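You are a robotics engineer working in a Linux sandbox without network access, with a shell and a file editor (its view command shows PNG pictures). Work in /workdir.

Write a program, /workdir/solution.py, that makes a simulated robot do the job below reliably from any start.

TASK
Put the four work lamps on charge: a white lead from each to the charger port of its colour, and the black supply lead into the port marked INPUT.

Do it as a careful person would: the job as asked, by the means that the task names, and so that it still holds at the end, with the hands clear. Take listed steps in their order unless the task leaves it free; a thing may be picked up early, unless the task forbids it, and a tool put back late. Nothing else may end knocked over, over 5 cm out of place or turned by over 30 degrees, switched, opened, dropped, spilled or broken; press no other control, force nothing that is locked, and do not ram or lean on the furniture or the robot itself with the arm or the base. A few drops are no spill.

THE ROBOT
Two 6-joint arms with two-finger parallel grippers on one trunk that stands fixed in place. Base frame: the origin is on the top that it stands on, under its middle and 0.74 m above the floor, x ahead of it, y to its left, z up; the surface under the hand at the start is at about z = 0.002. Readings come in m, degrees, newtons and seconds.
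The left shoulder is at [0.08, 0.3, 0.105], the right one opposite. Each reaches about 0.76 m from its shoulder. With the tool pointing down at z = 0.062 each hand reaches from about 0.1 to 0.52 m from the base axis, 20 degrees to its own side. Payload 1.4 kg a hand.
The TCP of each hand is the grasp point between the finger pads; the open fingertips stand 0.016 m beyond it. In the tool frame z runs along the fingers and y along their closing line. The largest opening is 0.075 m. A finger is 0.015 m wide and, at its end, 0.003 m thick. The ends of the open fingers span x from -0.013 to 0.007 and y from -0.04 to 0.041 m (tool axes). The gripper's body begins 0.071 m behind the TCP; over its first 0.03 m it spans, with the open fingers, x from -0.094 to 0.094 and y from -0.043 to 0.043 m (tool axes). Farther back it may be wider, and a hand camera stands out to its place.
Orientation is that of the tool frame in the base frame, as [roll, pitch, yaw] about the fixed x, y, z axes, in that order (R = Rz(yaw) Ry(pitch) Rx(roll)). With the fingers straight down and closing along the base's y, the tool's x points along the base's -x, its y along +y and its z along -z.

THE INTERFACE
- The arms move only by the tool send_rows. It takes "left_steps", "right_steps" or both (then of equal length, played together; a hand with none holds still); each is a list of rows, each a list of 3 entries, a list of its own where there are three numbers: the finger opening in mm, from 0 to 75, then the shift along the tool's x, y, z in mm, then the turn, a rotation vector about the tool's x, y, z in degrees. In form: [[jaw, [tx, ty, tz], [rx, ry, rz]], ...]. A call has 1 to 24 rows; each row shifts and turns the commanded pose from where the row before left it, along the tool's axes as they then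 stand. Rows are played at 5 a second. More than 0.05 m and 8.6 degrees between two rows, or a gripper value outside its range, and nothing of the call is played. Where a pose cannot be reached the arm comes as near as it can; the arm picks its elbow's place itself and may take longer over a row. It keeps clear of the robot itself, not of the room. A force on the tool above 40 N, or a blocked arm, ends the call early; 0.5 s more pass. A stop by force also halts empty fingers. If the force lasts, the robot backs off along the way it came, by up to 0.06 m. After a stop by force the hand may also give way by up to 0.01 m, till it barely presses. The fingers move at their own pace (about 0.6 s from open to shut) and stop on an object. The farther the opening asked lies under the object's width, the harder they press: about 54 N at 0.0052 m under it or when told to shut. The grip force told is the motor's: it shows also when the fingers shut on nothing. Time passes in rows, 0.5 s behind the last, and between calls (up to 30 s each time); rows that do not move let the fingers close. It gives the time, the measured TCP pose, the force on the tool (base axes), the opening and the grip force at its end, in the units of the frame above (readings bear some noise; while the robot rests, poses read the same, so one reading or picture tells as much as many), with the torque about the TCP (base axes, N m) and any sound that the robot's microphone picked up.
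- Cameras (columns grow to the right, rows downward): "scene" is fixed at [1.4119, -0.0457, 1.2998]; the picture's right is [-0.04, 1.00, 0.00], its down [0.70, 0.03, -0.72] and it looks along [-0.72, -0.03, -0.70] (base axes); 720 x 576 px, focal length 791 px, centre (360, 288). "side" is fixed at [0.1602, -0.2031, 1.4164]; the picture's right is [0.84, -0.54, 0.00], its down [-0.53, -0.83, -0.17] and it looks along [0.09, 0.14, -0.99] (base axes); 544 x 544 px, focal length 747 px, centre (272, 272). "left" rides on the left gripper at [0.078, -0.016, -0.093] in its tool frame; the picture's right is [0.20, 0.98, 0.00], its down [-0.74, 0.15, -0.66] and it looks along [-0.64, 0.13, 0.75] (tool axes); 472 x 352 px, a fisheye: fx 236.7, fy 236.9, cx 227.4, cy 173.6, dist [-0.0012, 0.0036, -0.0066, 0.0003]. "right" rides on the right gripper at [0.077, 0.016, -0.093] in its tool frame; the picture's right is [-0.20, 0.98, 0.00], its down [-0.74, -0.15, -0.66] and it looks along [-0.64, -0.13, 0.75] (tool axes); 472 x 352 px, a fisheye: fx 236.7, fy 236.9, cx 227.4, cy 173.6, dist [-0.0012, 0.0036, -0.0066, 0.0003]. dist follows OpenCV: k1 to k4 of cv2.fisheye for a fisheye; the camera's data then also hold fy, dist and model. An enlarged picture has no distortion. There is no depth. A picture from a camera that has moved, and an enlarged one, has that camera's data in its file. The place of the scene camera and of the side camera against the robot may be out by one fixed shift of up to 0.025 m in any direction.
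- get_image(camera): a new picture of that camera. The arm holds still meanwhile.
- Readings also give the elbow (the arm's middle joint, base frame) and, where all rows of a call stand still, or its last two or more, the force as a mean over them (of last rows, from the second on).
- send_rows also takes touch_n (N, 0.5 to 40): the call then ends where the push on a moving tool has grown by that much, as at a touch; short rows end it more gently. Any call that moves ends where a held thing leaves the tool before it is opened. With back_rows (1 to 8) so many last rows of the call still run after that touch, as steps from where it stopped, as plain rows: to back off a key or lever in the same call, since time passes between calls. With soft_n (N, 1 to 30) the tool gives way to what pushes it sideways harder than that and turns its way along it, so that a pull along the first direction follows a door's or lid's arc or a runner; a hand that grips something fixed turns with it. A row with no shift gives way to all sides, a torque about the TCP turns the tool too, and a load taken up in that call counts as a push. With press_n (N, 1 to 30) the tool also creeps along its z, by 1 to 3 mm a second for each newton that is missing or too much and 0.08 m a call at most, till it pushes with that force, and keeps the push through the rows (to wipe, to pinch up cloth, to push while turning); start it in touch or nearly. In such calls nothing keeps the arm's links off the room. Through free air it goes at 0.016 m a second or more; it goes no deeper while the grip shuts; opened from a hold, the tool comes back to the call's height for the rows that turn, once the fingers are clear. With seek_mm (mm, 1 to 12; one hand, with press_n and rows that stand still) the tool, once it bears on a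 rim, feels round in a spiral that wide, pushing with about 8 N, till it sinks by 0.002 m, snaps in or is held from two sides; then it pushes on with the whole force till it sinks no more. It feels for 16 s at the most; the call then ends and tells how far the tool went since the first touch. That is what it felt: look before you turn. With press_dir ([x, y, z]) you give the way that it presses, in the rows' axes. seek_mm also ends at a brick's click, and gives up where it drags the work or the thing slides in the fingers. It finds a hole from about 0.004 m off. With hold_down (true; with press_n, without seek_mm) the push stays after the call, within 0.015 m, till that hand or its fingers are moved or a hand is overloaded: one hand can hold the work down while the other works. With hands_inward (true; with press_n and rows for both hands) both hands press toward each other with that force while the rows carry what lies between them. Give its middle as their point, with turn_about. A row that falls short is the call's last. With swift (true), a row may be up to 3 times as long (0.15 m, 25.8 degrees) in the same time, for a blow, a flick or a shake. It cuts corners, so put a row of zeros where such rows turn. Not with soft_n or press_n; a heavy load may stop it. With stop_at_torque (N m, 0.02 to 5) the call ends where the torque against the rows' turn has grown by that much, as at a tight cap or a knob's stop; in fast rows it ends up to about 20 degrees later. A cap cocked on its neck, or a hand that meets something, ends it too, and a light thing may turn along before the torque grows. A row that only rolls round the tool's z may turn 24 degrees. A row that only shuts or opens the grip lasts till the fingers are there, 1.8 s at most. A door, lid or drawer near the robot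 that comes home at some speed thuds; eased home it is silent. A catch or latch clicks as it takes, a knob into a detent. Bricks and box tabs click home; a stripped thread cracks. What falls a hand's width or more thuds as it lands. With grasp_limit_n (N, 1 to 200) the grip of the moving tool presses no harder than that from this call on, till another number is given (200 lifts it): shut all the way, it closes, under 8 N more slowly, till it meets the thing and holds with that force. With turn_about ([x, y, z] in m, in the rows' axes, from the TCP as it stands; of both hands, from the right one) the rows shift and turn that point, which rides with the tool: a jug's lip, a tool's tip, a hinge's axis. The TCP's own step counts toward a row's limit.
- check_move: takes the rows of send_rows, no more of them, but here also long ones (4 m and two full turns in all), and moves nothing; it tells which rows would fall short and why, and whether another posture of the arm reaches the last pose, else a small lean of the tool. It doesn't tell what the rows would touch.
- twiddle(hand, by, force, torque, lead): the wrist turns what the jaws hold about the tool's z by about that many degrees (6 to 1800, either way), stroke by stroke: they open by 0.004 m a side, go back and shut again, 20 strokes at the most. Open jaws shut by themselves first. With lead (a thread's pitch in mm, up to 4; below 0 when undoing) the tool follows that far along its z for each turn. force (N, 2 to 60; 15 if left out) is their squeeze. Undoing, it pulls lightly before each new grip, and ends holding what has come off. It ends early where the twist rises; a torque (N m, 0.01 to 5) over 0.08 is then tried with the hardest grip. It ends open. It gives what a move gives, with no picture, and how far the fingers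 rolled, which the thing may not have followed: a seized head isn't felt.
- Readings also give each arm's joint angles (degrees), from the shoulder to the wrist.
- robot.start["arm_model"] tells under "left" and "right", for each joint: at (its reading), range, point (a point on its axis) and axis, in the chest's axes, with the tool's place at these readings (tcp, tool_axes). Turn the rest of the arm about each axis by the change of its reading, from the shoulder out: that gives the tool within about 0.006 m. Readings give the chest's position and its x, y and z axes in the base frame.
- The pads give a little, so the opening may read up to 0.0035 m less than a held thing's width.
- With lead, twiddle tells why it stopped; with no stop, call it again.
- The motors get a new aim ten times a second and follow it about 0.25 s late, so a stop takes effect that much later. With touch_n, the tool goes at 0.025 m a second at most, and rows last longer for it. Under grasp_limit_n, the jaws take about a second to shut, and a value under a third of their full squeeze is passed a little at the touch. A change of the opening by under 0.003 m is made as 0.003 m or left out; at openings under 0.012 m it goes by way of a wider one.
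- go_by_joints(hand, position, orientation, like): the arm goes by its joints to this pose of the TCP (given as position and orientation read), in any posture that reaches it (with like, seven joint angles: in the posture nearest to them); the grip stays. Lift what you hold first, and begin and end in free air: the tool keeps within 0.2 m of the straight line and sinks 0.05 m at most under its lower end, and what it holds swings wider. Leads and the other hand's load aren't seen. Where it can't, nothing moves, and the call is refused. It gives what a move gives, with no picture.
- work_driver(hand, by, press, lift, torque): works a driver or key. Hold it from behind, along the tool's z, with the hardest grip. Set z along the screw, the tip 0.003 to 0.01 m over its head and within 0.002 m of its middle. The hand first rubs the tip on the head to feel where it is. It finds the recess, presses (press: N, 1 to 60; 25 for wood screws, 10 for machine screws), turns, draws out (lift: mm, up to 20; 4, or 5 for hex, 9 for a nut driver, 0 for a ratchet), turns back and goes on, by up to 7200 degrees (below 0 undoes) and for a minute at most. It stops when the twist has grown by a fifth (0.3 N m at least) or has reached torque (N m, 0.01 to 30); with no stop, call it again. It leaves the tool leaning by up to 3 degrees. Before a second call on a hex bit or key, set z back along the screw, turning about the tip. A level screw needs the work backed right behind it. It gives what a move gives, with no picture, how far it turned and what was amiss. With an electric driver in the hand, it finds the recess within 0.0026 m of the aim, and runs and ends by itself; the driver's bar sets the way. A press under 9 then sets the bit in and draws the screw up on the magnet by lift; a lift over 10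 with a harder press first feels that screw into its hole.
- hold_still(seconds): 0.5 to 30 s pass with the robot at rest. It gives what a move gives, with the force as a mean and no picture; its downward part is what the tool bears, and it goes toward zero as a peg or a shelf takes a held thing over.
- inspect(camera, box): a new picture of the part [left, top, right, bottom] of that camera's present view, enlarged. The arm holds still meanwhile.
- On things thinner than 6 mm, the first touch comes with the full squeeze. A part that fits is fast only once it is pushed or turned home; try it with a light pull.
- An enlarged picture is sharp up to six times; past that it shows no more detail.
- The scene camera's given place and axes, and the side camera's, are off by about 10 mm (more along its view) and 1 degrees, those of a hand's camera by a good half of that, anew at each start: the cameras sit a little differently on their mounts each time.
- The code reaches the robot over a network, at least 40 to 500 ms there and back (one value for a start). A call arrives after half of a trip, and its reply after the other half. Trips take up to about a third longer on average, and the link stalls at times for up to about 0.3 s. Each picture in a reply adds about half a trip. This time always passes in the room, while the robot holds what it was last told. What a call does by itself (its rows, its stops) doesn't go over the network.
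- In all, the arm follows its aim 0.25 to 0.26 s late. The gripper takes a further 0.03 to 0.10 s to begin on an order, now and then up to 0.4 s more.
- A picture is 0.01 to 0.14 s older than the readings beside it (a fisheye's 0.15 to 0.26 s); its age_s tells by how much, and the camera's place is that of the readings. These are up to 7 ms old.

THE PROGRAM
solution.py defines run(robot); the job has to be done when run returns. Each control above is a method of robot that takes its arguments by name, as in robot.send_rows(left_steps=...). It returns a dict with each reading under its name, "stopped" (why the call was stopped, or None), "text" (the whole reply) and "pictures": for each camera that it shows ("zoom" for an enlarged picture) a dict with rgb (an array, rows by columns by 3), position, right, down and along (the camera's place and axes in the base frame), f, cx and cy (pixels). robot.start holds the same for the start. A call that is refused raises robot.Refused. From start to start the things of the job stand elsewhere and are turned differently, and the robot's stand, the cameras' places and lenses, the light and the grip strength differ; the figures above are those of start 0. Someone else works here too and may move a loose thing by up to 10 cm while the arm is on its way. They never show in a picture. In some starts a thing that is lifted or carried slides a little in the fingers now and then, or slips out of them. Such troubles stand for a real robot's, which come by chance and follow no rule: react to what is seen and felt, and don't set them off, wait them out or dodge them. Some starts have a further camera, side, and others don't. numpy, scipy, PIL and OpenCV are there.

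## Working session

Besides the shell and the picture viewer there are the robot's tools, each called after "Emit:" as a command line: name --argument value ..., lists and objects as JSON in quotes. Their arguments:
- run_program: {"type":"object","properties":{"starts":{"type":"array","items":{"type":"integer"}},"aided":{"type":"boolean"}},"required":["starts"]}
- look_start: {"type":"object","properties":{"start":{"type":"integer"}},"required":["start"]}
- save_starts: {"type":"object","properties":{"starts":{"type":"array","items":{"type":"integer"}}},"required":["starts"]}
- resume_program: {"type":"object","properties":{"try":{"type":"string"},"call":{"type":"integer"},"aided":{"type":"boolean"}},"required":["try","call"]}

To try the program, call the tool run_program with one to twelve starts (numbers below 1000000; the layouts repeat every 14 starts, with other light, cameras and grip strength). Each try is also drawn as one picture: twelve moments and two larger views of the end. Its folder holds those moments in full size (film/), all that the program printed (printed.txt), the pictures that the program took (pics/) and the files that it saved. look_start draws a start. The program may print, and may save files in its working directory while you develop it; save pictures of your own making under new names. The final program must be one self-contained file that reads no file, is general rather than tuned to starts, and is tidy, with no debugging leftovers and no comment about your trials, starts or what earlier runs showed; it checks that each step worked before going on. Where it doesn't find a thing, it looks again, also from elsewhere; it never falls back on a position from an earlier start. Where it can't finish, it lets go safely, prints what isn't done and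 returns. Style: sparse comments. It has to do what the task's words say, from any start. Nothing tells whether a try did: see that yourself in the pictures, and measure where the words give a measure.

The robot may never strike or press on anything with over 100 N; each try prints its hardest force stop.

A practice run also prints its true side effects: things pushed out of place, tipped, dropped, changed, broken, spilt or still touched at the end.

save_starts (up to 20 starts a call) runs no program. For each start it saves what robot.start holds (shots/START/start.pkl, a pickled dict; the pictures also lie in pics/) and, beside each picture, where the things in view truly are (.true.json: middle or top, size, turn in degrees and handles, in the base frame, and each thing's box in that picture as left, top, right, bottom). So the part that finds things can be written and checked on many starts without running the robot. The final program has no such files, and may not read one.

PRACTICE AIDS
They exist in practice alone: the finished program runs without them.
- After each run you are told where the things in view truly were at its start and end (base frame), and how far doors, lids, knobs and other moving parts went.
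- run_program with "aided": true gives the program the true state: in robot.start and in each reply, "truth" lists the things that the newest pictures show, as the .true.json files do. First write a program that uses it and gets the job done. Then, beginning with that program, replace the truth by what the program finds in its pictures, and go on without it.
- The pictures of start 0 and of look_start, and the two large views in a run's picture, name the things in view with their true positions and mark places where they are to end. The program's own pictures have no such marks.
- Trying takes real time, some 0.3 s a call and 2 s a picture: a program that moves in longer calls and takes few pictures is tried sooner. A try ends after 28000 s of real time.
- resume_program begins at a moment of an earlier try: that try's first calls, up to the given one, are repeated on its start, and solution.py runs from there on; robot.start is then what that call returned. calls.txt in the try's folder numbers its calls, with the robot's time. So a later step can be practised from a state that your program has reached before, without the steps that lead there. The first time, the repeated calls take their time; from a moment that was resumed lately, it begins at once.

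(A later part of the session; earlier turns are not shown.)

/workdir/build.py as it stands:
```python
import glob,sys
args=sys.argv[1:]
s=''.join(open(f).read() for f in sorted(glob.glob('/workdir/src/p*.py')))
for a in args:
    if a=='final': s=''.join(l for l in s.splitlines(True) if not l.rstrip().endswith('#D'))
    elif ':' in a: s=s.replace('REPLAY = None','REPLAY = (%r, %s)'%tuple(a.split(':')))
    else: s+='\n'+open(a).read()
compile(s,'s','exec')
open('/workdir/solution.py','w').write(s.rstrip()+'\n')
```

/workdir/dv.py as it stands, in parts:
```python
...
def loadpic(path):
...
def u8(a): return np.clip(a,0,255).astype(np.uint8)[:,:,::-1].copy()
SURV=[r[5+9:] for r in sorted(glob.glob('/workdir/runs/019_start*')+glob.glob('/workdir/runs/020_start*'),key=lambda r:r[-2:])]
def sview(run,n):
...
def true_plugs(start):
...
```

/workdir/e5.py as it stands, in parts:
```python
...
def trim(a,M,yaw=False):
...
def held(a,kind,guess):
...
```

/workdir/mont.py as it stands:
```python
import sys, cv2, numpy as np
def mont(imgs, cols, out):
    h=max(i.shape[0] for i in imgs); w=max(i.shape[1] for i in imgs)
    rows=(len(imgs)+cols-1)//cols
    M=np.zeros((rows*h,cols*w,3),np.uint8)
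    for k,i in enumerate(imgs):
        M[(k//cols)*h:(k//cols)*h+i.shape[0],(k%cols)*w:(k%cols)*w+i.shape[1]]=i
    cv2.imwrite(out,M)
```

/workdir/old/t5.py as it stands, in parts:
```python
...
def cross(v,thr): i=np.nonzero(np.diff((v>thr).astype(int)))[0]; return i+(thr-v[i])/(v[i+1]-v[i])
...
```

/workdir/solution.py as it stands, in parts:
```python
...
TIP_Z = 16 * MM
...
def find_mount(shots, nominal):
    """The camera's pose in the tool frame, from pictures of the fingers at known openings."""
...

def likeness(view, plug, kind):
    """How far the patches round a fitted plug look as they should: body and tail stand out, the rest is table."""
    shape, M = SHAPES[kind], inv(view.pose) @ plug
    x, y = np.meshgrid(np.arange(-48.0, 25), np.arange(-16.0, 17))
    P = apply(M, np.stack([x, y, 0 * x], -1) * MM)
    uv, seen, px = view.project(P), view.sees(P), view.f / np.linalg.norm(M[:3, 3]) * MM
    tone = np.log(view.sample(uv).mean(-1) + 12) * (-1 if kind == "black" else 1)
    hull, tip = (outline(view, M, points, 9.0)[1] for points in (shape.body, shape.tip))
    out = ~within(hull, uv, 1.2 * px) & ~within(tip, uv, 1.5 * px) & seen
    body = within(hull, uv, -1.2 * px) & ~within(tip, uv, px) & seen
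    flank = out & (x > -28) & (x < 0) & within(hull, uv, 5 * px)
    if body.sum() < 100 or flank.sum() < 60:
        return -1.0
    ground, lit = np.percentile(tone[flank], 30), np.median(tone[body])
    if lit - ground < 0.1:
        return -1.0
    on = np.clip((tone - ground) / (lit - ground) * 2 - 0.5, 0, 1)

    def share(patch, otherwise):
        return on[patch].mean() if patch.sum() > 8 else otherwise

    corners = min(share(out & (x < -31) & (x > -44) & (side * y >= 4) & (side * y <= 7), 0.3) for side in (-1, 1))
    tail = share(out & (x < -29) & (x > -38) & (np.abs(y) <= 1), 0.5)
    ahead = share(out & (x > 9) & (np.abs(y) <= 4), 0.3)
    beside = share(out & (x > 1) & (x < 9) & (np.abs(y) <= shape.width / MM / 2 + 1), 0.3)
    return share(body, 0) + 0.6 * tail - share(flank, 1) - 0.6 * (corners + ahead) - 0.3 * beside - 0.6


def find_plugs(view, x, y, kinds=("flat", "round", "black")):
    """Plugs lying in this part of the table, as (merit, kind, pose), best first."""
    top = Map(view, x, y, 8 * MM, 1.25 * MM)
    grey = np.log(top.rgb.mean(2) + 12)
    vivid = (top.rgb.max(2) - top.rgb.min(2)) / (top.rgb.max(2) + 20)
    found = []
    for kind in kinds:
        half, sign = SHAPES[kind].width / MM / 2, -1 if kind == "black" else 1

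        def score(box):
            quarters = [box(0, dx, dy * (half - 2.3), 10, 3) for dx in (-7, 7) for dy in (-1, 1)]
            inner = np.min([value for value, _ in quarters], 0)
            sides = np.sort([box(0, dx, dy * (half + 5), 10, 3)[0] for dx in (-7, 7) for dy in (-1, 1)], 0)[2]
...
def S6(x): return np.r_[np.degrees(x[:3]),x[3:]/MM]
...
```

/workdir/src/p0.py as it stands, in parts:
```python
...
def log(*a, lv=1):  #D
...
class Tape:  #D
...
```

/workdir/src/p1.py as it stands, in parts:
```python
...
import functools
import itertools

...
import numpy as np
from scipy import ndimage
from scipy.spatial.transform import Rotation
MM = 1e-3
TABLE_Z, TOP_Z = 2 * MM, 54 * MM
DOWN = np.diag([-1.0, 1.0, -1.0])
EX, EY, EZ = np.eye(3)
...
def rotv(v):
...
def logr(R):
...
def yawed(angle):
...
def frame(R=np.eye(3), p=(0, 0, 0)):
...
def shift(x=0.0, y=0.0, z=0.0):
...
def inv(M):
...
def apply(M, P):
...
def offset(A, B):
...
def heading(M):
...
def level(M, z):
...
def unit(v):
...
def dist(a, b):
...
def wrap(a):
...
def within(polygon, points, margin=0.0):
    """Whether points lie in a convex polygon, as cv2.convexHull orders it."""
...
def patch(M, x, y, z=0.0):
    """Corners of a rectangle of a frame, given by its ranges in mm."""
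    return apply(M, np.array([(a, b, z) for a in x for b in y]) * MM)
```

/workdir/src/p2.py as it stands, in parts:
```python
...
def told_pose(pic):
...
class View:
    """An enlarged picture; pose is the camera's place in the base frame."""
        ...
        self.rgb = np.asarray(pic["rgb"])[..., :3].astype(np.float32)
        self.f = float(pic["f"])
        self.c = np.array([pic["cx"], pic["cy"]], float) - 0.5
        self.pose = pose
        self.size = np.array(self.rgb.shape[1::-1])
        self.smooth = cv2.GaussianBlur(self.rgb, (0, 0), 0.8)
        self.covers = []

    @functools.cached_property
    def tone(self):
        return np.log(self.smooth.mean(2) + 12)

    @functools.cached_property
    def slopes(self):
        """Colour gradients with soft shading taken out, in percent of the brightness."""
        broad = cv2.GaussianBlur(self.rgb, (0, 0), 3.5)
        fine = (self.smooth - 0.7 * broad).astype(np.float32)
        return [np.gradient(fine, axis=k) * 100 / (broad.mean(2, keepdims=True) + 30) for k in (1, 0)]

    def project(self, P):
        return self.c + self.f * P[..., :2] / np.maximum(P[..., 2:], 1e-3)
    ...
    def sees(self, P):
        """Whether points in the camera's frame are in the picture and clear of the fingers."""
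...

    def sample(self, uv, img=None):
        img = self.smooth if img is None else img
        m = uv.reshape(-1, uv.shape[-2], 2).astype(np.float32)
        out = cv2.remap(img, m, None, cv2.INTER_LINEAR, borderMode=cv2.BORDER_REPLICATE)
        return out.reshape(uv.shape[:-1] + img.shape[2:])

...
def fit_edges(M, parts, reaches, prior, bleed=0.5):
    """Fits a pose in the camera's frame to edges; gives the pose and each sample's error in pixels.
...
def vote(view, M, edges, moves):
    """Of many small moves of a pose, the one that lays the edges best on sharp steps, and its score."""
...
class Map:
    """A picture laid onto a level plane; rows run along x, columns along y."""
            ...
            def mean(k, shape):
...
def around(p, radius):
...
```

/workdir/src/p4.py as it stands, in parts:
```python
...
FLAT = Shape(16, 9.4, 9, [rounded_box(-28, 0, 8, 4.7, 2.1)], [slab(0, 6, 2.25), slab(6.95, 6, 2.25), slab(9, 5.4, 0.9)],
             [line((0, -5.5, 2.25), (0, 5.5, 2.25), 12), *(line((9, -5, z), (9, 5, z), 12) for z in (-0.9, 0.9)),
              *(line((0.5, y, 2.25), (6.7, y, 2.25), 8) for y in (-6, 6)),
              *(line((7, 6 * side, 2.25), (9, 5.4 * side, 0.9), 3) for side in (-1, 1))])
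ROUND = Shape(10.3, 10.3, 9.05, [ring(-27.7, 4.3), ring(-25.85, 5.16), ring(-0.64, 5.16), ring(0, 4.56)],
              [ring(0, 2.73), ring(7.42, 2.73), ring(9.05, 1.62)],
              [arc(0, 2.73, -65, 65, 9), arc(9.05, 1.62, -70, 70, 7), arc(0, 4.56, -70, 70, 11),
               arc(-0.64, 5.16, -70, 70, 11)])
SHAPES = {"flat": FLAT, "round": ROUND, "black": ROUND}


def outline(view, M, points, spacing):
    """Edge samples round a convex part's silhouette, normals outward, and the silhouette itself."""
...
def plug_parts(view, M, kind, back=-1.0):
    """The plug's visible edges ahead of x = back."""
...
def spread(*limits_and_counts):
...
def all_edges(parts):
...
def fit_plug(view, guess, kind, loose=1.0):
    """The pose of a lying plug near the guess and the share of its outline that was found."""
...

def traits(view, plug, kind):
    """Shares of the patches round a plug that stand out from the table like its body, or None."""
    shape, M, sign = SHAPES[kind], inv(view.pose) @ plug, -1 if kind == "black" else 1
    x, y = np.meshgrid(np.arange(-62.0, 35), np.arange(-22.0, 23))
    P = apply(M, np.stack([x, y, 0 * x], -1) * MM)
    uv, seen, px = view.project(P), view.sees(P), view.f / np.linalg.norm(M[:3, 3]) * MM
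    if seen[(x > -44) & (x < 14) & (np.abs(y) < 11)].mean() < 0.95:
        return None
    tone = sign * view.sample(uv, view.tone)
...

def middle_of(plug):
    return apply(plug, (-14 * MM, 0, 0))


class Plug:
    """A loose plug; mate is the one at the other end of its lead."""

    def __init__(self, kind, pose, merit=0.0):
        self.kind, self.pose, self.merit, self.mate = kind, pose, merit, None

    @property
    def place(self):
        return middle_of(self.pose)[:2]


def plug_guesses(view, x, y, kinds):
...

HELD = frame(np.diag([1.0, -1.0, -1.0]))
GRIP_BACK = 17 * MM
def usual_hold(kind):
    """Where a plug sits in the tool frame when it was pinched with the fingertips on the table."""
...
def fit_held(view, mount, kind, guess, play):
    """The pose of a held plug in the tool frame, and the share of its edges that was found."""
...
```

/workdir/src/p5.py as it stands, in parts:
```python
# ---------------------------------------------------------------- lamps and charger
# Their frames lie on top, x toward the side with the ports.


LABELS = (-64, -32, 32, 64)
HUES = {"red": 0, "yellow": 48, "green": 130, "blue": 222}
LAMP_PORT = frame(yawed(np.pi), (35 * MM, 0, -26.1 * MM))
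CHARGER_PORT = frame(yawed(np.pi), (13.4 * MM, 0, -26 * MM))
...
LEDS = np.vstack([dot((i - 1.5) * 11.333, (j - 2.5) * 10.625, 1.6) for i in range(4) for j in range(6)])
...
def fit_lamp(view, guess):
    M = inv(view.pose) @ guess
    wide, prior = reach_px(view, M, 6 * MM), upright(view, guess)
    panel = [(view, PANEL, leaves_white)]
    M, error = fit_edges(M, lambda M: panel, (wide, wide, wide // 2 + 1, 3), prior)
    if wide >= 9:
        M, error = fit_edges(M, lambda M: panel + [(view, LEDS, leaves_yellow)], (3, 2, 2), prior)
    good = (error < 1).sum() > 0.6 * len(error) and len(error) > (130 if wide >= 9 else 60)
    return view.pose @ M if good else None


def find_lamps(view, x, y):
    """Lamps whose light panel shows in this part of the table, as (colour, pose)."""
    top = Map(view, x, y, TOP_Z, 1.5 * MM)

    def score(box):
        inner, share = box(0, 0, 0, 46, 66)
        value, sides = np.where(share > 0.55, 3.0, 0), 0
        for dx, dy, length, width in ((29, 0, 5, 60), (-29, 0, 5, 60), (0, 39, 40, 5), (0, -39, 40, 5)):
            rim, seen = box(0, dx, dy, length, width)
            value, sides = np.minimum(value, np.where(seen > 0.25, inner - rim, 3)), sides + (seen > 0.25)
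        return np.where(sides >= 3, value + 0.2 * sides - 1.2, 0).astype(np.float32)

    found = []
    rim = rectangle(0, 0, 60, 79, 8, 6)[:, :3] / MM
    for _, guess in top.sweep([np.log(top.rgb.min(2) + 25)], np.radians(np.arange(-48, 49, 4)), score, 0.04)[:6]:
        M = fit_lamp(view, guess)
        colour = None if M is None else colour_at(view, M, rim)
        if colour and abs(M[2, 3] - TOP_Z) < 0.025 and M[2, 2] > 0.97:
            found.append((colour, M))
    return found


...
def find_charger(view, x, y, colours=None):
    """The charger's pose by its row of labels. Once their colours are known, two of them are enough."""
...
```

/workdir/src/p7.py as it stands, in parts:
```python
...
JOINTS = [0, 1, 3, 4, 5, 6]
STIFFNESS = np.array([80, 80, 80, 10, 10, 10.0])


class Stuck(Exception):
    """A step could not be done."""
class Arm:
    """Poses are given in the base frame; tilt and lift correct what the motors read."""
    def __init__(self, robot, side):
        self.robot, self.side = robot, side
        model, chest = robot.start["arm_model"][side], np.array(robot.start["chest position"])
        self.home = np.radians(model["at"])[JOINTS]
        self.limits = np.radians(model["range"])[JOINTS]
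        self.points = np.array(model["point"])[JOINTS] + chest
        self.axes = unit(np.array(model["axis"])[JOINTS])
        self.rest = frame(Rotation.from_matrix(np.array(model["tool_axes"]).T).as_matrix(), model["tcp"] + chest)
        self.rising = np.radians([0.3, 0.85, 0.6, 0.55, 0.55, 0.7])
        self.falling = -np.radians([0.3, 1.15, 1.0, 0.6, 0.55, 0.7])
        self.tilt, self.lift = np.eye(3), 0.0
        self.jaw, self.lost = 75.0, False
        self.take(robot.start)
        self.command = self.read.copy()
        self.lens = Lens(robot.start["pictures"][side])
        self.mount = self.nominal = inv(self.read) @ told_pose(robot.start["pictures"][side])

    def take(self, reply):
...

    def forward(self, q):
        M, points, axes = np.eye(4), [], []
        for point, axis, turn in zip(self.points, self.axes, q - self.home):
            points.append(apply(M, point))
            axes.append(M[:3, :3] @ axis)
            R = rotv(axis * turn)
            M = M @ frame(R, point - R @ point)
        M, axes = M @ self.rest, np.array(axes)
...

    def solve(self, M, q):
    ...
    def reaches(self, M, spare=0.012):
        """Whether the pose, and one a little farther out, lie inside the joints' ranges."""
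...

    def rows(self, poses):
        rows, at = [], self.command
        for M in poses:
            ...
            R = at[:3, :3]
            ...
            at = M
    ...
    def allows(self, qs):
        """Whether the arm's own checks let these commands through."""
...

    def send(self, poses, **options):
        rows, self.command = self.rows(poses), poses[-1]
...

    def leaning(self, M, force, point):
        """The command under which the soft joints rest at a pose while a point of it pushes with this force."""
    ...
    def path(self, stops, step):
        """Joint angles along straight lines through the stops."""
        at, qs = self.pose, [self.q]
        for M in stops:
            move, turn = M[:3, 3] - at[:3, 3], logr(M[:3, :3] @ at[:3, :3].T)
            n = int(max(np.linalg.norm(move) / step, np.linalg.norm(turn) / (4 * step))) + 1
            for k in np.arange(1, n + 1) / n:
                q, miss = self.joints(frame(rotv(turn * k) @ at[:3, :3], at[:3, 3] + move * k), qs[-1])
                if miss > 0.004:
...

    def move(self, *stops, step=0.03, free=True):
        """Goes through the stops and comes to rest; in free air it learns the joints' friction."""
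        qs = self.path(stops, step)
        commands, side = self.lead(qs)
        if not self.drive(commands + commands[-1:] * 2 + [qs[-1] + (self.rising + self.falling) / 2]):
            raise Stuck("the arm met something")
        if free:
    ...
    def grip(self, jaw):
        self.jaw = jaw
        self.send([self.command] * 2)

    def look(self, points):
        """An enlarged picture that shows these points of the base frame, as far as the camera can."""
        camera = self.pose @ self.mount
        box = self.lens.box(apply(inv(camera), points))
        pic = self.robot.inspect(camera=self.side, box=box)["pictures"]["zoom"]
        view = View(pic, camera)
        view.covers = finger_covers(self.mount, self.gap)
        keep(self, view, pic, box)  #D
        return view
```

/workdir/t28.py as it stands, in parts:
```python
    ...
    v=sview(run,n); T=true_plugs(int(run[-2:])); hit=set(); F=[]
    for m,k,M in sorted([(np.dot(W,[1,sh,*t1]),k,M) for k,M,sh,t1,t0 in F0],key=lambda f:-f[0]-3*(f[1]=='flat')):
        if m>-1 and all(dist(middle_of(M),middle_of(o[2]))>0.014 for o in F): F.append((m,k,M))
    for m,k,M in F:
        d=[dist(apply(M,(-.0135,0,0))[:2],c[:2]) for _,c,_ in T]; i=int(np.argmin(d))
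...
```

View /workdir/v/a.png

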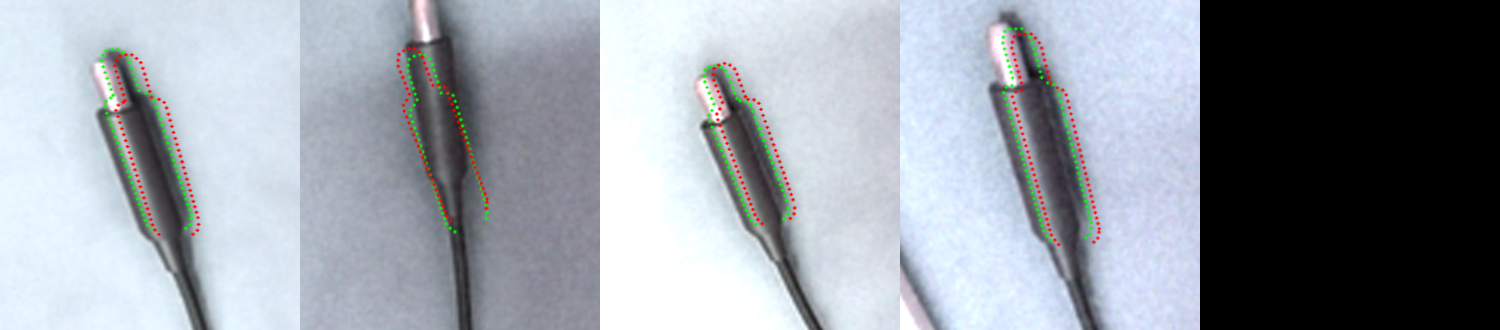

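```bash
cd /workdir && python - <<'EOF'
s=open('src/p4.py').read()
a=s.index('def traits('); b=s.index('def middle_of')
new='''def likeness(view, plug, kind):
    """From 0 to about 1: body, strain relief and cord stand out alike, and all round them is table."""
    shape, M, sign = SHAPES[kind], inv(view.pose) @ plug, -1 if kind == "black" else 1
    x, y = np.meshgrid(np.arange(-62.0, 35), np.arange(-22.0, 23))
    P = apply(M, np.stack([x, y, 0 * x], -1) * MM)
    uv, seen, px = view.project(P), view.sees(P), view.f / np.linalg.norm(M[:3, 3]) * MM
    if seen[(x > -44) & (x < 14) & (np.abs(y) < 11)].mean() < 0.95:
        return 0.0
    colour = np.log(view.sample(uv) + 12)
    tone = sign * colour.mean(-1)
    hull, tip = (outline(view, M, points, 9.0)[1] for points in (shape.body, shape.tip))
    out = ~within(hull, uv, 1.2 * px) & ~within(tip, uv, 1.5 * px) & seen
    body = within(hull, uv, -1.2 * px) & ~within(tip, uv, px) & seen
    flanks = [out & (x > -28) & (x < 0) & (side * y > 0) for side in (-1, 1)]
    close = within(hull, uv, 4.5 * px)
    if body.sum() < 100 or min((flank & part).sum() for flank in flanks for part in (close, ~close)) < 20:
        return 0.0
    ground = np.percentile(tone[(flanks[0] | flanks[1]) & close], 35)
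    contrast = np.median(tone[body]) - ground
    left, right = (np.median(colour[flank & ~close], 0) for flank in flanks)
    crevice = contrast > 1.3 or np.abs(left - right).max() > 0.45 or max(np.ptp(left), np.ptp(right)) > 0.3
    if contrast < 0.2 or (crevice and kind == "black"):
        return 0.0
    on = np.clip((tone - ground) / contrast * 2.5 - 0.4, 0, 1)
    thin = np.clip((tone - ndimage.grey_opening(tone, (9, 9))) / contrast * 2.5 - 0.4, 0, 1) * seen

    def share(patch):
        return on[patch].mean() if patch.sum() > 8 else 0.3

    def cord(beyond):
        fan = (beyond > 3) & (beyond < 22) & (np.abs(y) < 4 + 0.7 * beyond)
        return (thin * fan).max(0)[fan.any(0)].mean()

    relief = share(out & (x < -29) & (x > -36) & (np.abs(y) <= 1))
    neck = min(share(out & (x < -31) & (x > -42) & (side * y >= 4) & (side * y <= 8)) for side in (-1, 1))
    nose = share(out & (x > 1) & (x < 14) & (np.abs(y) <= shape.width / MM / 2 + 1))
    stray = sum(share(flank & close) for flank in flanks) + neck + nose + 1.5 * cord(x - 10)
    return max(0.0, 0.55 * share(body) + 0.1 * relief + 0.35 * cord(-35 - x) - 0.25 * stray)


'''
s=s[:a]+new+s[b:]
a=s.index('HELD = frame')
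s=s[:a]+'''def examine(view, guess, kind):
    """The plug of this kind that fits best near the guess; a merit over LIKELY means that it is one."""
    pose, share = fit_plug(view, guess, kind)
    return Plug(kind, pose, (share + likeness(view, pose, kind)) / 2)


def find_plugs(view, x, y, kinds=tuple(SHAPES)):
    """Plugs lying in this part of the table, best first."""
    found, kept = [], []
    for kind, guess in plug_guesses(view, x, y, kinds):
        if likeness(view, guess, kind) > 0.1:
            guesses = [guess @ shift(along * MM) for along in (-8, 0, 8)]
            found.append(examine(view, max(guesses, key=lambda M: likeness(view, M, kind)), kind))
    # The top of a flat plug can pass for a round one, but not the other way round.
    for plug in sorted(found, key=lambda p: -p.merit - 0.12 * (p.kind == "flat")):
        if plug.merit > LIKELY and all(dist(plug.place, other.place) > 0.014 for other in kept):
            kept.append(plug)
    return kept


'''+s[a:]
s=s.replace('SHAPES = {"flat": FLAT, "round": ROUND, "black": ROUND}','SHAPES = {"flat": FLAT, "round": ROUND, "black": ROUND}\nLIKELY = 0.6')
open('src/p4.py','w').write(s)
s=open('src/p2.py').read()
s=s.replace('''    @functools.cached_property
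    def tone(self):
        return np.log(self.smooth.mean(2) + 12)

''','')
open('src/p2.py','w').write(s)
s=open('t28.py').read()
a=s.index("    for m,k,M in sorted("); b=s.index("    for m,k,M in F:")
s=s[:a]+"    F=F0\n"+s[b:]
s=s.replace("W=eval","#").replace('%s %.1f','%s %.2f')
open('t28.py','w').write(s)
EOF
cat > t27.py <<'EOF'
from dv import *
from multiprocessing import Pool
cv2.setNumThreads(1)
def job(a):
    run,n=a; v=sview(run,n); c=v.pose[:3,3]; t=time.time()
    F=find_plugs(v,(max(0.15,c[0]-0.01),min(0.5,c[0]+0.27)),(c[1]-0.2,c[1]+0.2))
    return run,n,[(p.merit,p.kind,p.pose) for p in F],time.time()-t
if __name__=='__main__':
    R=Pool(2).map(job,[(r,n) for r in SURV for n in(7,13,15,25,27,11,29,31,17)])
    pickle.dump(R,open('fp.pkl','wb'))
EOF
time python t27.py && python t28.py
```

```text
good 332 bad 9 miss 14 time 2.484726305991884
flat [0.62 0.71 0.81 0.88 0.97]
round [0.6  0.66 0.75 0.8  0.91]
black [0.7  0.71 0.75 0.78 0.84]
real	2m38.438s
user	5m9.703s
sys	0m3.275s
```

View /workdir/v/a.png

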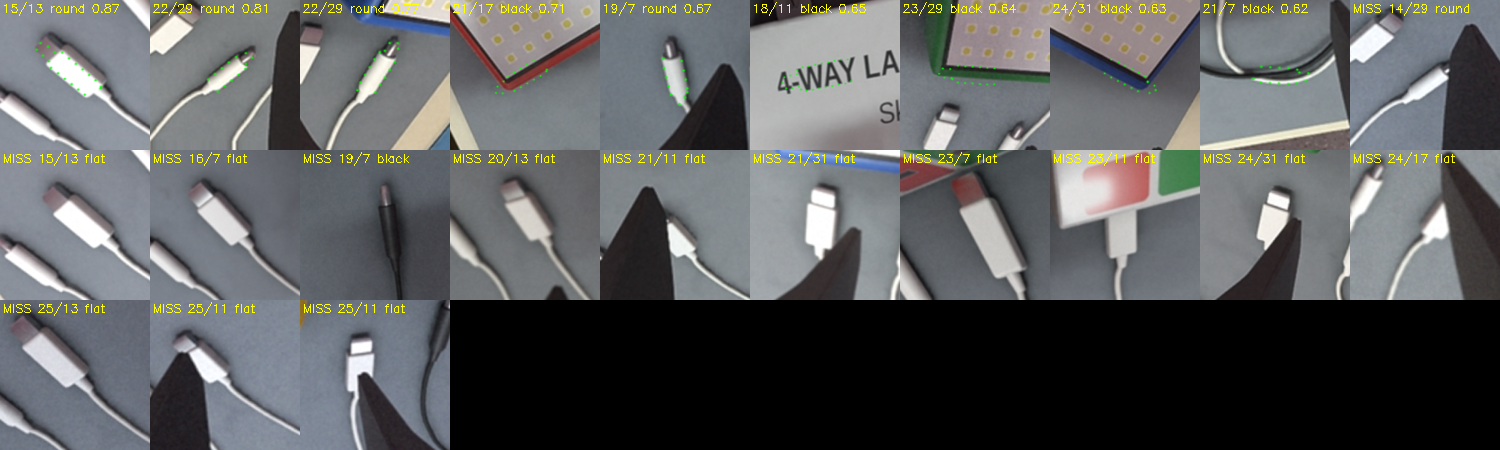

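```bash
cd /workdir && python - <<'EOF'
s=open('src/p4.py').read()
s=s.replace('''    close = within(hull, uv, 4.5 * px)
    if body.sum() < 100 or min((flank & part).sum() for flank in flanks for part in (close, ~close)) < 20:''','''    close, far = within(hull, uv, 4.5 * px), np.abs(y) > 11
    if body.sum() < 100 or min((flank & part).sum() for flank in flanks for part in (close, far)) < 20:''')
s=s.replace("colour[flank & ~close]","colour[flank & far]")
s=s.replace('''            guesses = [guess @ shift(along * MM) for along in (-8, 0, 8)]
            found.append(examine(view, max(guesses, key=lambda M: likeness(view, M, kind)), kind))
''','''            along = max((-11, -6, 0, 6, 11), key=lambda d: likeness(view, guess @ shift(d * MM), kind))
            found += [examine(view, guess @ shift(d * MM), kind) for d in {0, along}]
''')
open('src/p4.py','w').write(s)
EOF
sed -i 's/for n in(7,13,15,25,27,11,29,31,17)/for n in(7,13,15,25,27)/' t27.py; time python t27.py && python t28.py
```

```text
good 208 bad 2 miss 2 time 2.9320055280412944
flat [0.69 0.72 0.82 0.89 0.97]
round [0.6  0.67 0.76 0.83 0.92]
black [0.75 0.75 0.76 0.79 0.84]
real	1m44.862s
user	3m23.171s
sys	0m1.970s
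```

View /workdir/v/a.png

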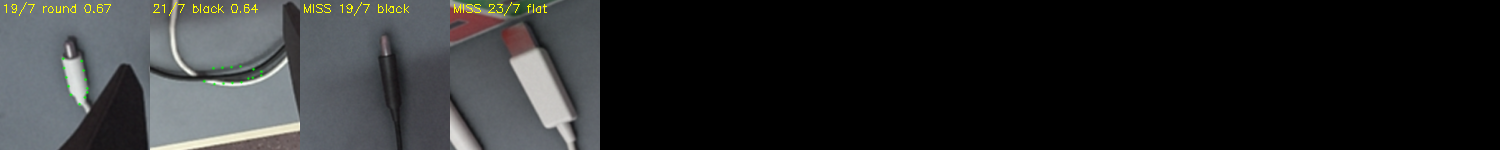

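```bash
cd /workdir && cat > src/p6.py <<'EOF'
# ---------------------------------------------------------------- cords, rails and free table

STEPS = np.array(sorted(((a, b) for a in range(-2, 3) for b in range(-2, 3) if math.gcd(a, b) == 1),
                        key=lambda step: np.arctan2(step[1], step[0])))


def cord_gaps(view, plugs):
    """For each round and flat plug: how many mm of white cord are missing on the best smooth way between them."""
    tails = np.array([apply(plug.pose, (-38 * MM, 0, 0))[:2] for plug in plugs])
    low, high = tails.min(0) - 0.17, tails.max(0) + 0.19
    top = Map(view, (low[0], high[0]), (low[1], high[1]), TABLE_Z + 2 * MM, MM)
    tone, seen = np.log(top.rgb.min(2) + 12), ndimage.binary_erosion(top.seen, iterations=4)[::2, ::2]
    nodes = np.arange(len(STEPS) * seen.size).reshape(len(STEPS), *seen.shape)
    i, j = np.indices(seen.shape)
    starts, ends, costs = [], [], []
    for k, step in enumerate(STEPS):
        along = unit(step)
        across = along[::-1] * [-1, 1]

        def stripe(side):
            spots = [(2 * np.stack([j, i], -1) + (side * across + d * along)[::-1]) for d in (-3, -1, 1, 3)]
            return np.mean([view.sample(spot, tone) for spot in spots], 0)

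        middle = np.maximum(stripe(-0.5), stripe(0.5))
        white = sum(np.clip((middle - stripe(side)) / 0.3, 0, 1) for side in (-5, 5)) / 2
        missing = np.where(seen, 1.02 - white ** 2, 0.4) * 2 * np.linalg.norm(step)
        ok = (i >= 2) & (j >= 2) & (i < seen.shape[0] - 2) & (j < seen.shape[1] - 2)
        for turn in (-1, 0, 1):
            starts.append(nodes[(k + turn) % len(STEPS)][ok])
            ends.append(nodes[k, i[ok] + step[0], j[ok] + step[1]])
            costs.append(missing[ok] + 0.7 * abs(turn))
    graph = sparse.csr_matrix((np.concatenate(costs), (np.concatenate(starts), np.concatenate(ends))),
                              shape=(nodes.size, nodes.size))

    def gate(plug, tail, sign):
        a, b = np.round((tail - low) / (2 * MM)).astype(int)
        return nodes[unit(STEPS) @ (sign * plug.pose[:2, 0]) > 0.85, a - 1:a + 2, b - 1:b + 2].ravel()

    gaps = {}
    for start, tail in zip(plugs, tails):
        if start.kind == "round":
            reached = csgraph.dijkstra(graph, indices=gate(start, tail, -1), min_only=True, limit=150)
            gaps.update({(start, end): reached[gate(end, far, 1)].min()
                         for end, far in zip(plugs, tails) if end.kind == "flat"})
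    return gaps


EOF
sed -i 's/^import itertools$/import itertools\nimport math/; s/^from scipy import ndimage$/from scipy import ndimage, optimize, sparse\nfrom scipy.sparse import csgraph/' src/p1.py
cat > t34.py <<'EOF'
from dv import *
from scipy.optimize import linear_sum_assignment as lsa
R=pickle.load(open('fp.pkl','rb'))
for run in SURV:
    T=true_plugs(int(run[-2:])); ro=sorted([t for t in T if t[0]=='round'],key=lambda t:t[1][1]); fl=sorted([t for t in T if t[0]=='flat'],key=lambda t:t[1][1])
    G=np.full((4,4),999.)
    for r,n,F,t in R:
        if r!=run: continue
        P=[Plug(k,M,m) for m,k,M in F if k!='black']
        if len(P)<2: continue
        t=time.time(); g=cord_gaps(sview(run,n),P); t=time.time()-t
        for (a,b),c in g.items():
            i=np.argmin([dist(a.place,x[1][:2]) for x in ro]); j=np.argmin([dist(b.place,x[1][:2]) for x in fl]); G[i,j]=min(G[i,j],c)
    print(run[-2:],' | '.join(' '.join('%3d'%x if x<999 else '  -' for x in row) for row in G),round(t,1))
EOF
time python t34.py
```

```text
14  34   -   -   - | 107  51   -   - |   -   -  18  61 |   -   -   -  21 3.2
15  50  95   -   - |  26  21   -   - |   -   -  26  96 |   -   -   -  39 3.2
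16  30 131   -   - |  98  44 106   - |   -   -  22  48 |   -   -   -  14 3.2
17  44  97   -   - |  34  41   -   - |   -   -  27  58 |   -   -   -  34 3.2
18  43  70   -   - |  26  18   -   - |   -   -  52   - |   -   -   -   - 3.2
19  30   -   -   - |  45  62   -   - |   -   -  41  88 |   -   - 116  51 3.2
20  40  67   -   - |  29  26   -   - |   -   -  37  63 |   -   -   -  39 3.2
21  38  73   -   - |  39  23 135   - |   - 139  46  86 |   -   -   -  25 3.2
22  33 130   -   - |  77  35   -   - |   -   -  50  44 |   -   - 124  23 3.2
23  37   -   -   - |  66   -   -   - |   -   -  32   - |   -   -   -   - 3.2
24  49 145   -   - |  86  50   -   - |   -   -  34  39 |   -   -  67  50 3.2
25  40  90   -   - |  43  31  86   - |   -   -  24  92 |   -   -   -  38 3.2
26  30   -   -   - |  29  25   -   - |   - 136  42  90 |   -   - 135  23 3.2
27  50   -   -   - |  43  38   -   - |   -   -  49  84 |   -   - 149  46 0.9
real	0m44.767s
user	0m42.071s
sys	0m2.980s
```

```bash
cd /workdir && python - <<'EOF'
s=open('src/p6.py').read()
s=s.replace('''    low, high = tails.min(0) - 0.17, tails.max(0) + 0.19
''','''    loops = np.array([apply(plug.pose, (-0.14, 0, 0))[:2] for plug in plugs])
    low, high = np.minimum(loops - 0.09, tails - 0.03).min(0), np.maximum(loops + 0.09, tails + 0.03).max(0)
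''')
s+='''RAIL_Z = 22 * MM


def find_rail(view, x, y):
    """A wooden rail that runs along y: the x of its front and the y of its two ends as far as it shows, or None."""
    top = Map(view, x, y, RAIL_Z, MM)
    red, green, blue = np.moveaxis(np.log(cv2.blur(top.rgb, (3, 3)) + 5), -1, 0)
    wood = top.seen & (red - blue > 0.28) & (red - blue < 1.1) & (red - green > 0.08) & (green - blue > 0.1)
    wood = cv2.morphologyEx(wood.astype(np.uint8), cv2.MORPH_CLOSE, np.ones((3, 13), np.uint8))
    parts, count = ndimage.label(ndimage.binary_opening(wood, np.ones((8, 40))))
    bars = []
    for part in range(1, count + 1):
        points = top.points[parts == part]
        length = np.ptp(points[:, 1])
        width = len(points) * MM ** 2 / length
        if length > 0.1 and 0.012 < width < 0.03:
            bars.append((length, points[:, 0].mean() + width / 2, points[:, 1].min(), points[:, 1].max(), width))
    return max(bars)[1:] if bars else None


'''
open('src/p6.py','w').write(s)
EOF
cat > t35.py <<'EOF'
from dv import *
FL=pickle.load(open('fl.pkl','rb'))
for run in SURV:
    o=[]
    for n in(11,17,29,31,33):
        v=sview(run,n); L=[M for r,k,L,*_ in FL if r==run and k==n for _,M in L if abs(M[2,3]-TOP_Z)<.012]
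        if L:
            M=L[0]; R=rotv(np.cross(M[:3,2],EZ)); p=v.d['read'][:3,3]; v.pose=frame(R,p-R@p)@v.pose; v.pose[2,3]+=TOP_Z-(R@(M[:3,3]-p)+p)[2]
        r=find_rail(v,(0.08,0.2),(v.pose[1,3]-.25,v.pose[1,3]+.25)); o.append('%4.0f %4.0f %4.0f %2.0f'%tuple(np.array(r)*1000) if r else ' '*17)
    print(run[-2:],' | '.join(o))
ims=[]
for s in (0,3):
    p=loadpic('shots/%d/pics/000_scene.png'%s); v=View(p,told_pose(p)); uv=v.project(apply(inv(v.pose),(0.15,0.17,0.02)))
    ims.append(cv2.resize(cv2.getRectSubPix(u8(v.rgb),(160,100),tuple(map(float,uv))),None,fx=4,fy=4,interpolation=cv2.INTER_CUBIC))
mont(ims,2,'v/a.png')
EOF
python t35.py
```

```text
14  153 -399 -228 20 |  151 -433 -299 21 |  156   64  176 19 |  150   64  278 19 |  165   61  253 24
15  150 -402 -224 20 |  151 -433 -289 20 |  149   53  192 20 |  150   68  262 21 |  150   41  249 26
16  154 -403 -226 23 |  155 -428 -295 23 |  159   66  186 19 |  152   63  275 19 |  168   57  255 22
17  151 -380 -222 22 |  149 -429 -286 20 |  146   52  178 20 |  148   69  262 20 |  149   50  260 29
18                   |  150 -538 -327 22 |  153  -40  184 21 |  147   64  166 20 |  157  -62  158 25
19  154 -407 -230 20 |  145 -444 -282 20 |  154   63  170 19 |  153   61  270 19 |  159   62  220 19
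20  150 -398 -227 21 |  153 -429 -298 21 |  158   64  188 19 |  151   63  274 19 |  168   52  259 23
21  155 -400 -231 21 |  147 -437 -281 20 |  151   56  182 21 |  151   63  269 22 |  156   54  247 25
22  154 -408 -224 23 |  150 -435 -280 21 |  147   44  200 20 |  148   69  256 21 |  147   30  243 27
23  154 -404 -232 20 |  146 -441 -284 20 |  146   55  169 20 |  148   74  263 20 |  148   56  263 25
24  154 -399 -231 20 |  151 -433 -303 18 |  158   60  187 20 |  154   59  271 20 |                  
25  150 -384 -226 20 |  155 -421 -296 21 |  150   60  164 19 |  151   66  266 20 |  153   64  261 23
26  156 -385 -230 23 |  151 -429 -290 20 |  147   52  164 19 |  156   56  259 20 |  148   61  259 28
27  155 -397 -233 20 |  146 -439 -288 19 |  148   55  174 21 |  152   68  262 22 |  148   59  273 25
```

View /workdir/v/a.png

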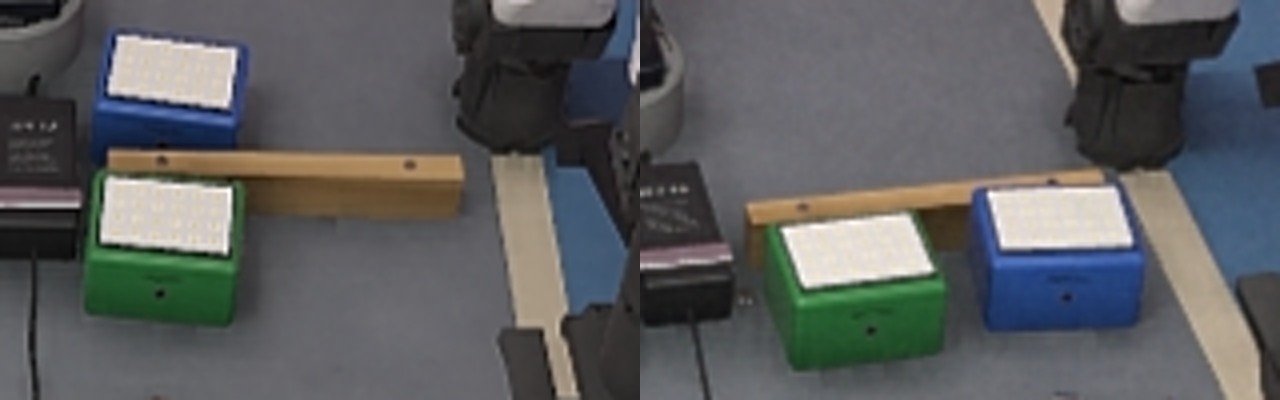

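```bash
cd /workdir && python - <<'EOF'
s=open('src/p6.py').read()
s=s.replace('RAIL_Z = 22 * MM','RAIL_Z = 35 * MM').replace('points[:, 1].max(), width))','points[:, 1].max()))').replace('0.012 < width < 0.03','0.011 < width < 0.03')
s+='''def clutter(view, places):
    """For each place, the share of a plug's room there that is not bare table."""
    low, high = places.min(0) - 0.04, places.max(0) + 0.04
    top = Map(view, (low[0], high[0]), (low[1], high[1]), TABLE_Z + 2 * MM, 1.5 * MM)
    taken = (np.abs(top.tone - ndimage.median_filter(top.tone, 23)) > 0.16) | (top.vivid > 0.35)
    share = cv2.blur(np.where(top.seen, taken, 0.3).astype(np.float32), (25, 39))
    return share[tuple(((places - low) / top.cell).astype(int).T)]


'''
open('src/p6.py','w').write(s)

s=open('src/p5.py').read()
s=s.replace('''    if wide >= 9:
        M, error = fit_edges(M, lambda M: panel + [(view, LEDS, leaves_yellow)], (3, 2, 2), prior)
    good = (error < 1).sum() > 0.6 * len(error) and len(error) > (130 if wide >= 9 else 60)
    return view.pose @ M if good else None
''','''    if len(error) < 55 or (error < 1.3).mean() < 0.7:
        return None
    if wide >= 9:
        M, error = fit_edges(M, lambda M: panel + [(view, LEDS, leaves_yellow)], (3, 2, 2), prior)
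    M = view.pose @ M
    return M if (error < 1).mean() > 0.5 and abs(M[2, 3] - guess[2, 3]) < 0.02 and M[2, 2] > 0.985 else None
''')
s=s.replace("        if colour and abs(M[2, 3] - TOP_Z) < 0.025 and M[2, 2] > 0.97:","        if colour:")
s=s.replace('''# Their frames lie on top, x toward the side with the ports.


LABELS''','''# Their frames lie on top, x toward the side with the ports.

LABELS''')
open('src/p5.py','w').write(s)

s=open('src/p1.py').read()
s=s.replace('''    return apply(M, np.array([(a, b, z) for a in x for b in y]) * MM)
''','''    return apply(M, np.array([(a, b, z) for a in x for b in y]) * MM)


def block(M, x, y, z):
    return np.vstack([patch(M, x, y, height) for height in z])


def down_at(x, y, z, yaw=0.0):
    return frame(yawed(yaw) @ DOWN, (x, y, z))
''')
open('src/p1.py','w').write(s)

s=open('src/p2.py').read()
s=s.replace('''    def sample(self''','''    def hide(self, corners):
        """Leaves out what lies behind a solid with these corners in the base frame."""
        P = apply(inv(self.pose), corners)
        self.covers.append(cv2.convexHull((P[:, :2] / np.maximum(P[:, 2:], 0.02)).astype(np.float32))[:, 0])

    def sample(self''')
open('src/p2.py','w').write(s)

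s=open('src/p7.py').read()
s=s.replace('''STIFFNESS = np.array([80, 80, 80, 10, 10, 10.0])
''','''STIFFNESS = np.array([80, 80, 80, 10, 10, 10.0])
SAFE_Z = 0.082
''')
s=s.replace('''        self.jaw, self.lost = 75.0, False
        self.take(robot.start)
        self.command = self.read.copy()
''','''        self.jaw, self.adrift = 75.0, False
        self.take(robot.start)
        self.command, self.park = self.read.copy(), self.read.copy()
''')
s=s.replace('''    def forward(self''','''    def trim(self, view, top):
        """Corrects the readings, and the view, by a lamp's or the charger's level top; gives its corrected pose."""
        before = self.pose
        self.tilt = rotv(np.cross(top[:3, 2], EZ)) @ self.tilt
        self.lift += TOP_Z - (self.pose @ inv(before) @ top)[2, 3]
        view.pose = self.pose @ inv(before) @ view.pose
        log("trim", self.side, np.degrees(logr(self.tilt)), self.lift / MM, lv=2)  #D
        return self.pose @ inv(before) @ top

    def forward(self''')
s=s.replace('''    def rows(self''','''    def leant(self, M):
        """The pose with the fingers leaning outward as little as brings it in reach, or None."""
        axis = np.cross(unit((M[:3, 3] - self.points[0]) * [1, 1, 0]), EZ)
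        poses = (frame(rotv(axis * angle) @ M[:3, :3], M[:3, 3]) for angle in np.arange(0, 0.55, 0.03))
        return next((pose for pose in poses if self.reaches(pose, 0.004)), None)

    def rows(self''')
a=s.index('    def send('); b=s.index('    def leaning')
s=s[:a]+'''    def send(self, poses):
        rows, self.command = self.rows(poses), poses[-1]
        self.heard = ""
        for i in range(0, len(rows), 24):
            self.take(self.robot.send_rows(**{self.side + "_steps": rows[i:i + 24]}))
            self.heard += str(self.reply.get("heard", ""))
            if "heard" in self.reply: log("heard", self.reply["heard"])  #D
            if self.reply["stopped"] or "out of reach" in self.reply["text"]:
                self.command = self.read.copy()
                self.adrift |= "now the measured" not in str(self.reply["stopped"])
                log("STOPPED", self.side, self.reply["stopped"], [k + str(v) for k, v in self.reply.items() if "reach" in k], self.force, self.gap)  #D
                return False
        return True

    def drive(self, qs):
        return self.send([self.forward(q)[0] for q in qs])

    def relax(self):
        self.drive([self.q + (self.rising + self.falling) / 2] * 2)

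    def rise(self, z=SAFE_Z):
        """Goes straight up into free air; after a cut-short call it sets the commanded pose anew there."""
        if self.pose[2, 3] < z - 0.008:
            self.move(shift(z=z - self.pose[2, 3]) @ self.pose, free=False)
        if self.adrift:
            angles = Rotation.from_matrix(self.read[:3, :3]).as_euler("xyz", degrees=True)
            self.command, self.adrift = shift(z=0.008) @ self.read, False
            self.take(self.robot.go_by_joints(hand=self.side, position=self.command[:3, 3].tolist(),
                                              orientation=angles.tolist(), like=self.reply[self.side + "_joint angles"]))

    def travel(self, M):
        """Goes to a pose by way of a height that clears everything on the table."""
        self.rise()
        over = shift(z=max(0.0, SAFE_Z - M[2, 3])) @ M
        if abs(wrap(heading(M) - heading(self.pose))) > 2:
            self.move(down_at(*self.pose[:3, 3]))
        self.move(over, M)

'''+s[b:]
s=s.replace('''    def move(self, *stops, step=0.03, free=True):
        """Goes through the stops and comes to rest; in free air it learns the joints' friction."""
        qs = self.path(stops, step)''','''    def move(self, *stops, step=0.03, free=True):
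        """Goes through the stops and comes to rest; in free air it learns the joints' friction."""
        qs = self.path(stops, step)''')
s=s.replace('''        for M in stops:
            move, turn = M[:3, 3] - at[:3, 3], logr(M[:3, :3] @ at[:3, :3].T)
            n = int(max(np.linalg.norm(move) / step,''','''        for M in stops:
            if len(qs) > 1 and np.allclose(M, at):
                continue
            move, turn = M[:3, 3] - at[:3, 3], logr(M[:3, :3] @ at[:3, :3].T)
            n = int(max(np.linalg.norm(move) / step,''')
s=s.replace('raise Stuck("the arm met something")','raise Stuck("a move was cut short")')
s=s.replace('''        self.jaw = jaw
        self.send([self.command] * 2)''','''        self.jaw = jaw
        self.send([self.command] * 2)

    def calibrate(self):
        """Finds where the hand's camera truly sits."""
        side, best = np.sign(self.park[1, 3]), 0.0
        for x, y in ((0.33, 0.2), (0.3, 0.1), (0.3, 0.26)):
            self.travel(down_at(x, side * y, SAFE_Z))
            shots = []
            for jaw in (66, 20):
                self.grip(jaw)
                shots.append((self.look(patch(self.pose, (-25, 18), (-48, 48), 10)), self.gap))
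            mount, quality = find_mount(shots, self.nominal)
            log("mount", self.side, S6(offset(self.nominal, mount)), quality)  #D
            if quality > best:
                self.mount, best = mount, quality
            if best > 0.85:
                break
        self.jaw = 75''')
s=s.replace("self.jaw, self.adrift = 75.0, False",'self.jaw, self.adrift, self.heard = 75.0, False, ""')
open('src/p7.py','w').write(s)
s=open('src/p0.py').read()
s+='''def S6(x):  #D
    import numpy as np  #D
    return np.r_[np.degrees(x[:3]), x[3:] * 1000]  #D
def P3(M):  #D
    import numpy as np  #D
    return '(%.0f %.0f %.0f, %.0f)' % (*(M[:3, 3] * 1000), np.degrees(np.arctan2(M[1, 0], M[0, 0])))  #D
'''
open('src/p0.py','w').write(s)
EOF
cat > src/p8.py <<'EOF'
# ---------------------------------------------------------------- knowing the table

class Lamp:
    def __init__(self, colour, pose):
        self.colour, self.pose = colour, pose
        self.backed = None
        self.far_end = None

    @property
    def side(self):
        return "left" if self.pose[1, 3] > -0.1 else "right"


class Port:
    """A socket on a lamp, or on the charger at y mm from its middle."""

    def __init__(self, name, kind, holder, y=None, lamp=None):
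        self.name, self.kind, self.holder, self.y, self.lamp = name, kind, holder, y, lamp
        self.filled, self.failures = False, 0

    @property
    def pose(self):
        return self.holder.pose @ (LAMP_PORT if self.y is None else shift(y=self.y * MM) @ CHARGER_PORT)

    def plug_at(self, depth, y=0.0, z=0.0):
        """The pose of a plug whose tip is so many mm inside."""
        return self.pose @ shift(depth * MM - SHAPES[self.kind].reach, y * MM, z * MM)


class Charger:
    def __init__(self, pose, colours):
        self.pose, self.colours = pose, colours


class Table:
    """What is known of the things on the table, and the looking that keeps it true."""

    def __init__(self, robot):
        self.arms = {side: Arm(robot, side) for side in ("right", "left")}
        self.busy = None
        self.charger, self.lamps, self.rails, self.ports = None, {}, {}, []
        self.loose = None

    def use(self, side):
        """Gives an arm, with the other one out of its way."""
        if self.busy and self.busy.side != side:
            self.busy.travel(self.busy.park)
        self.busy = self.arms[side]
        return self.busy

    def side_of(self, pose):
        return "left" if pose[1, 3] > self.charger.pose[1, 3] else "right"

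    def overview(self, side, x, y, z=0.15, yaw=0.0):
        """A wide picture from above, and the ranges of x and y that it covers."""
        arm = self.use(side)
        arm.jaw = 75
        arm.travel(down_at(x, y, z, yaw))
        ground = frame(yawed(yaw), (x, y + 0.02 * np.sign(arm.park[1, 3]), 0))
        view = arm.look(patch(ground, (-85, 140), (-125, 125), 10))
        corners = patch(ground, (-100, 180), (-170, 170))
        return arm, view, tuple(zip(corners.min(0)[:2], corners.max(0)[:2]))

    def find_the_charger(self):
        for side, x, y in (("right", 0.26, -0.15), ("right", 0.24, -0.07), ("right", 0.28, -0.23),
                           ("right", 0.21, -0.15), ("left", 0.26, 0.05), ("left", 0.26, 0.2), ("right", 0.26, -0.35)):
            arm, view, area = self.overview(side, x, y, 0.14)
            pose, colours = find_charger(view, *area)
            if colours:
                self.charger = Charger(arm.trim(view, pose), colours)
                log("charger", P3(self.charger.pose), colours)  #D
                return
        raise Stuck("the charger was not found")

    def find_the_lamps(self):
        """Looks along the row, then behind and in front of it, until all lamps and both rails are known."""
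        middle = self.charger.pose[1, 3]
        row = [(side, x, middle + sign * y, 0.15, 0.0) for x, spacing in ((0.22, (0.15, 0.29)), (0.25, (0.22, 0.35)))
               for side, sign in (("right", -1), ("left", 1)) for y in spacing]
        behind = [(side, x, sign * y, 0.15, -1.1 * sign) for x, y in ((0.12, 0.07), (0.15, 0.12))
                  for side, sign in (("left", 1), ("right", -1))]
        front = [("left" if y > 0 else "right", 0.31, y, 0.15, 0.0) for y in middle + np.arange(0.35, -0.36, -0.14)]
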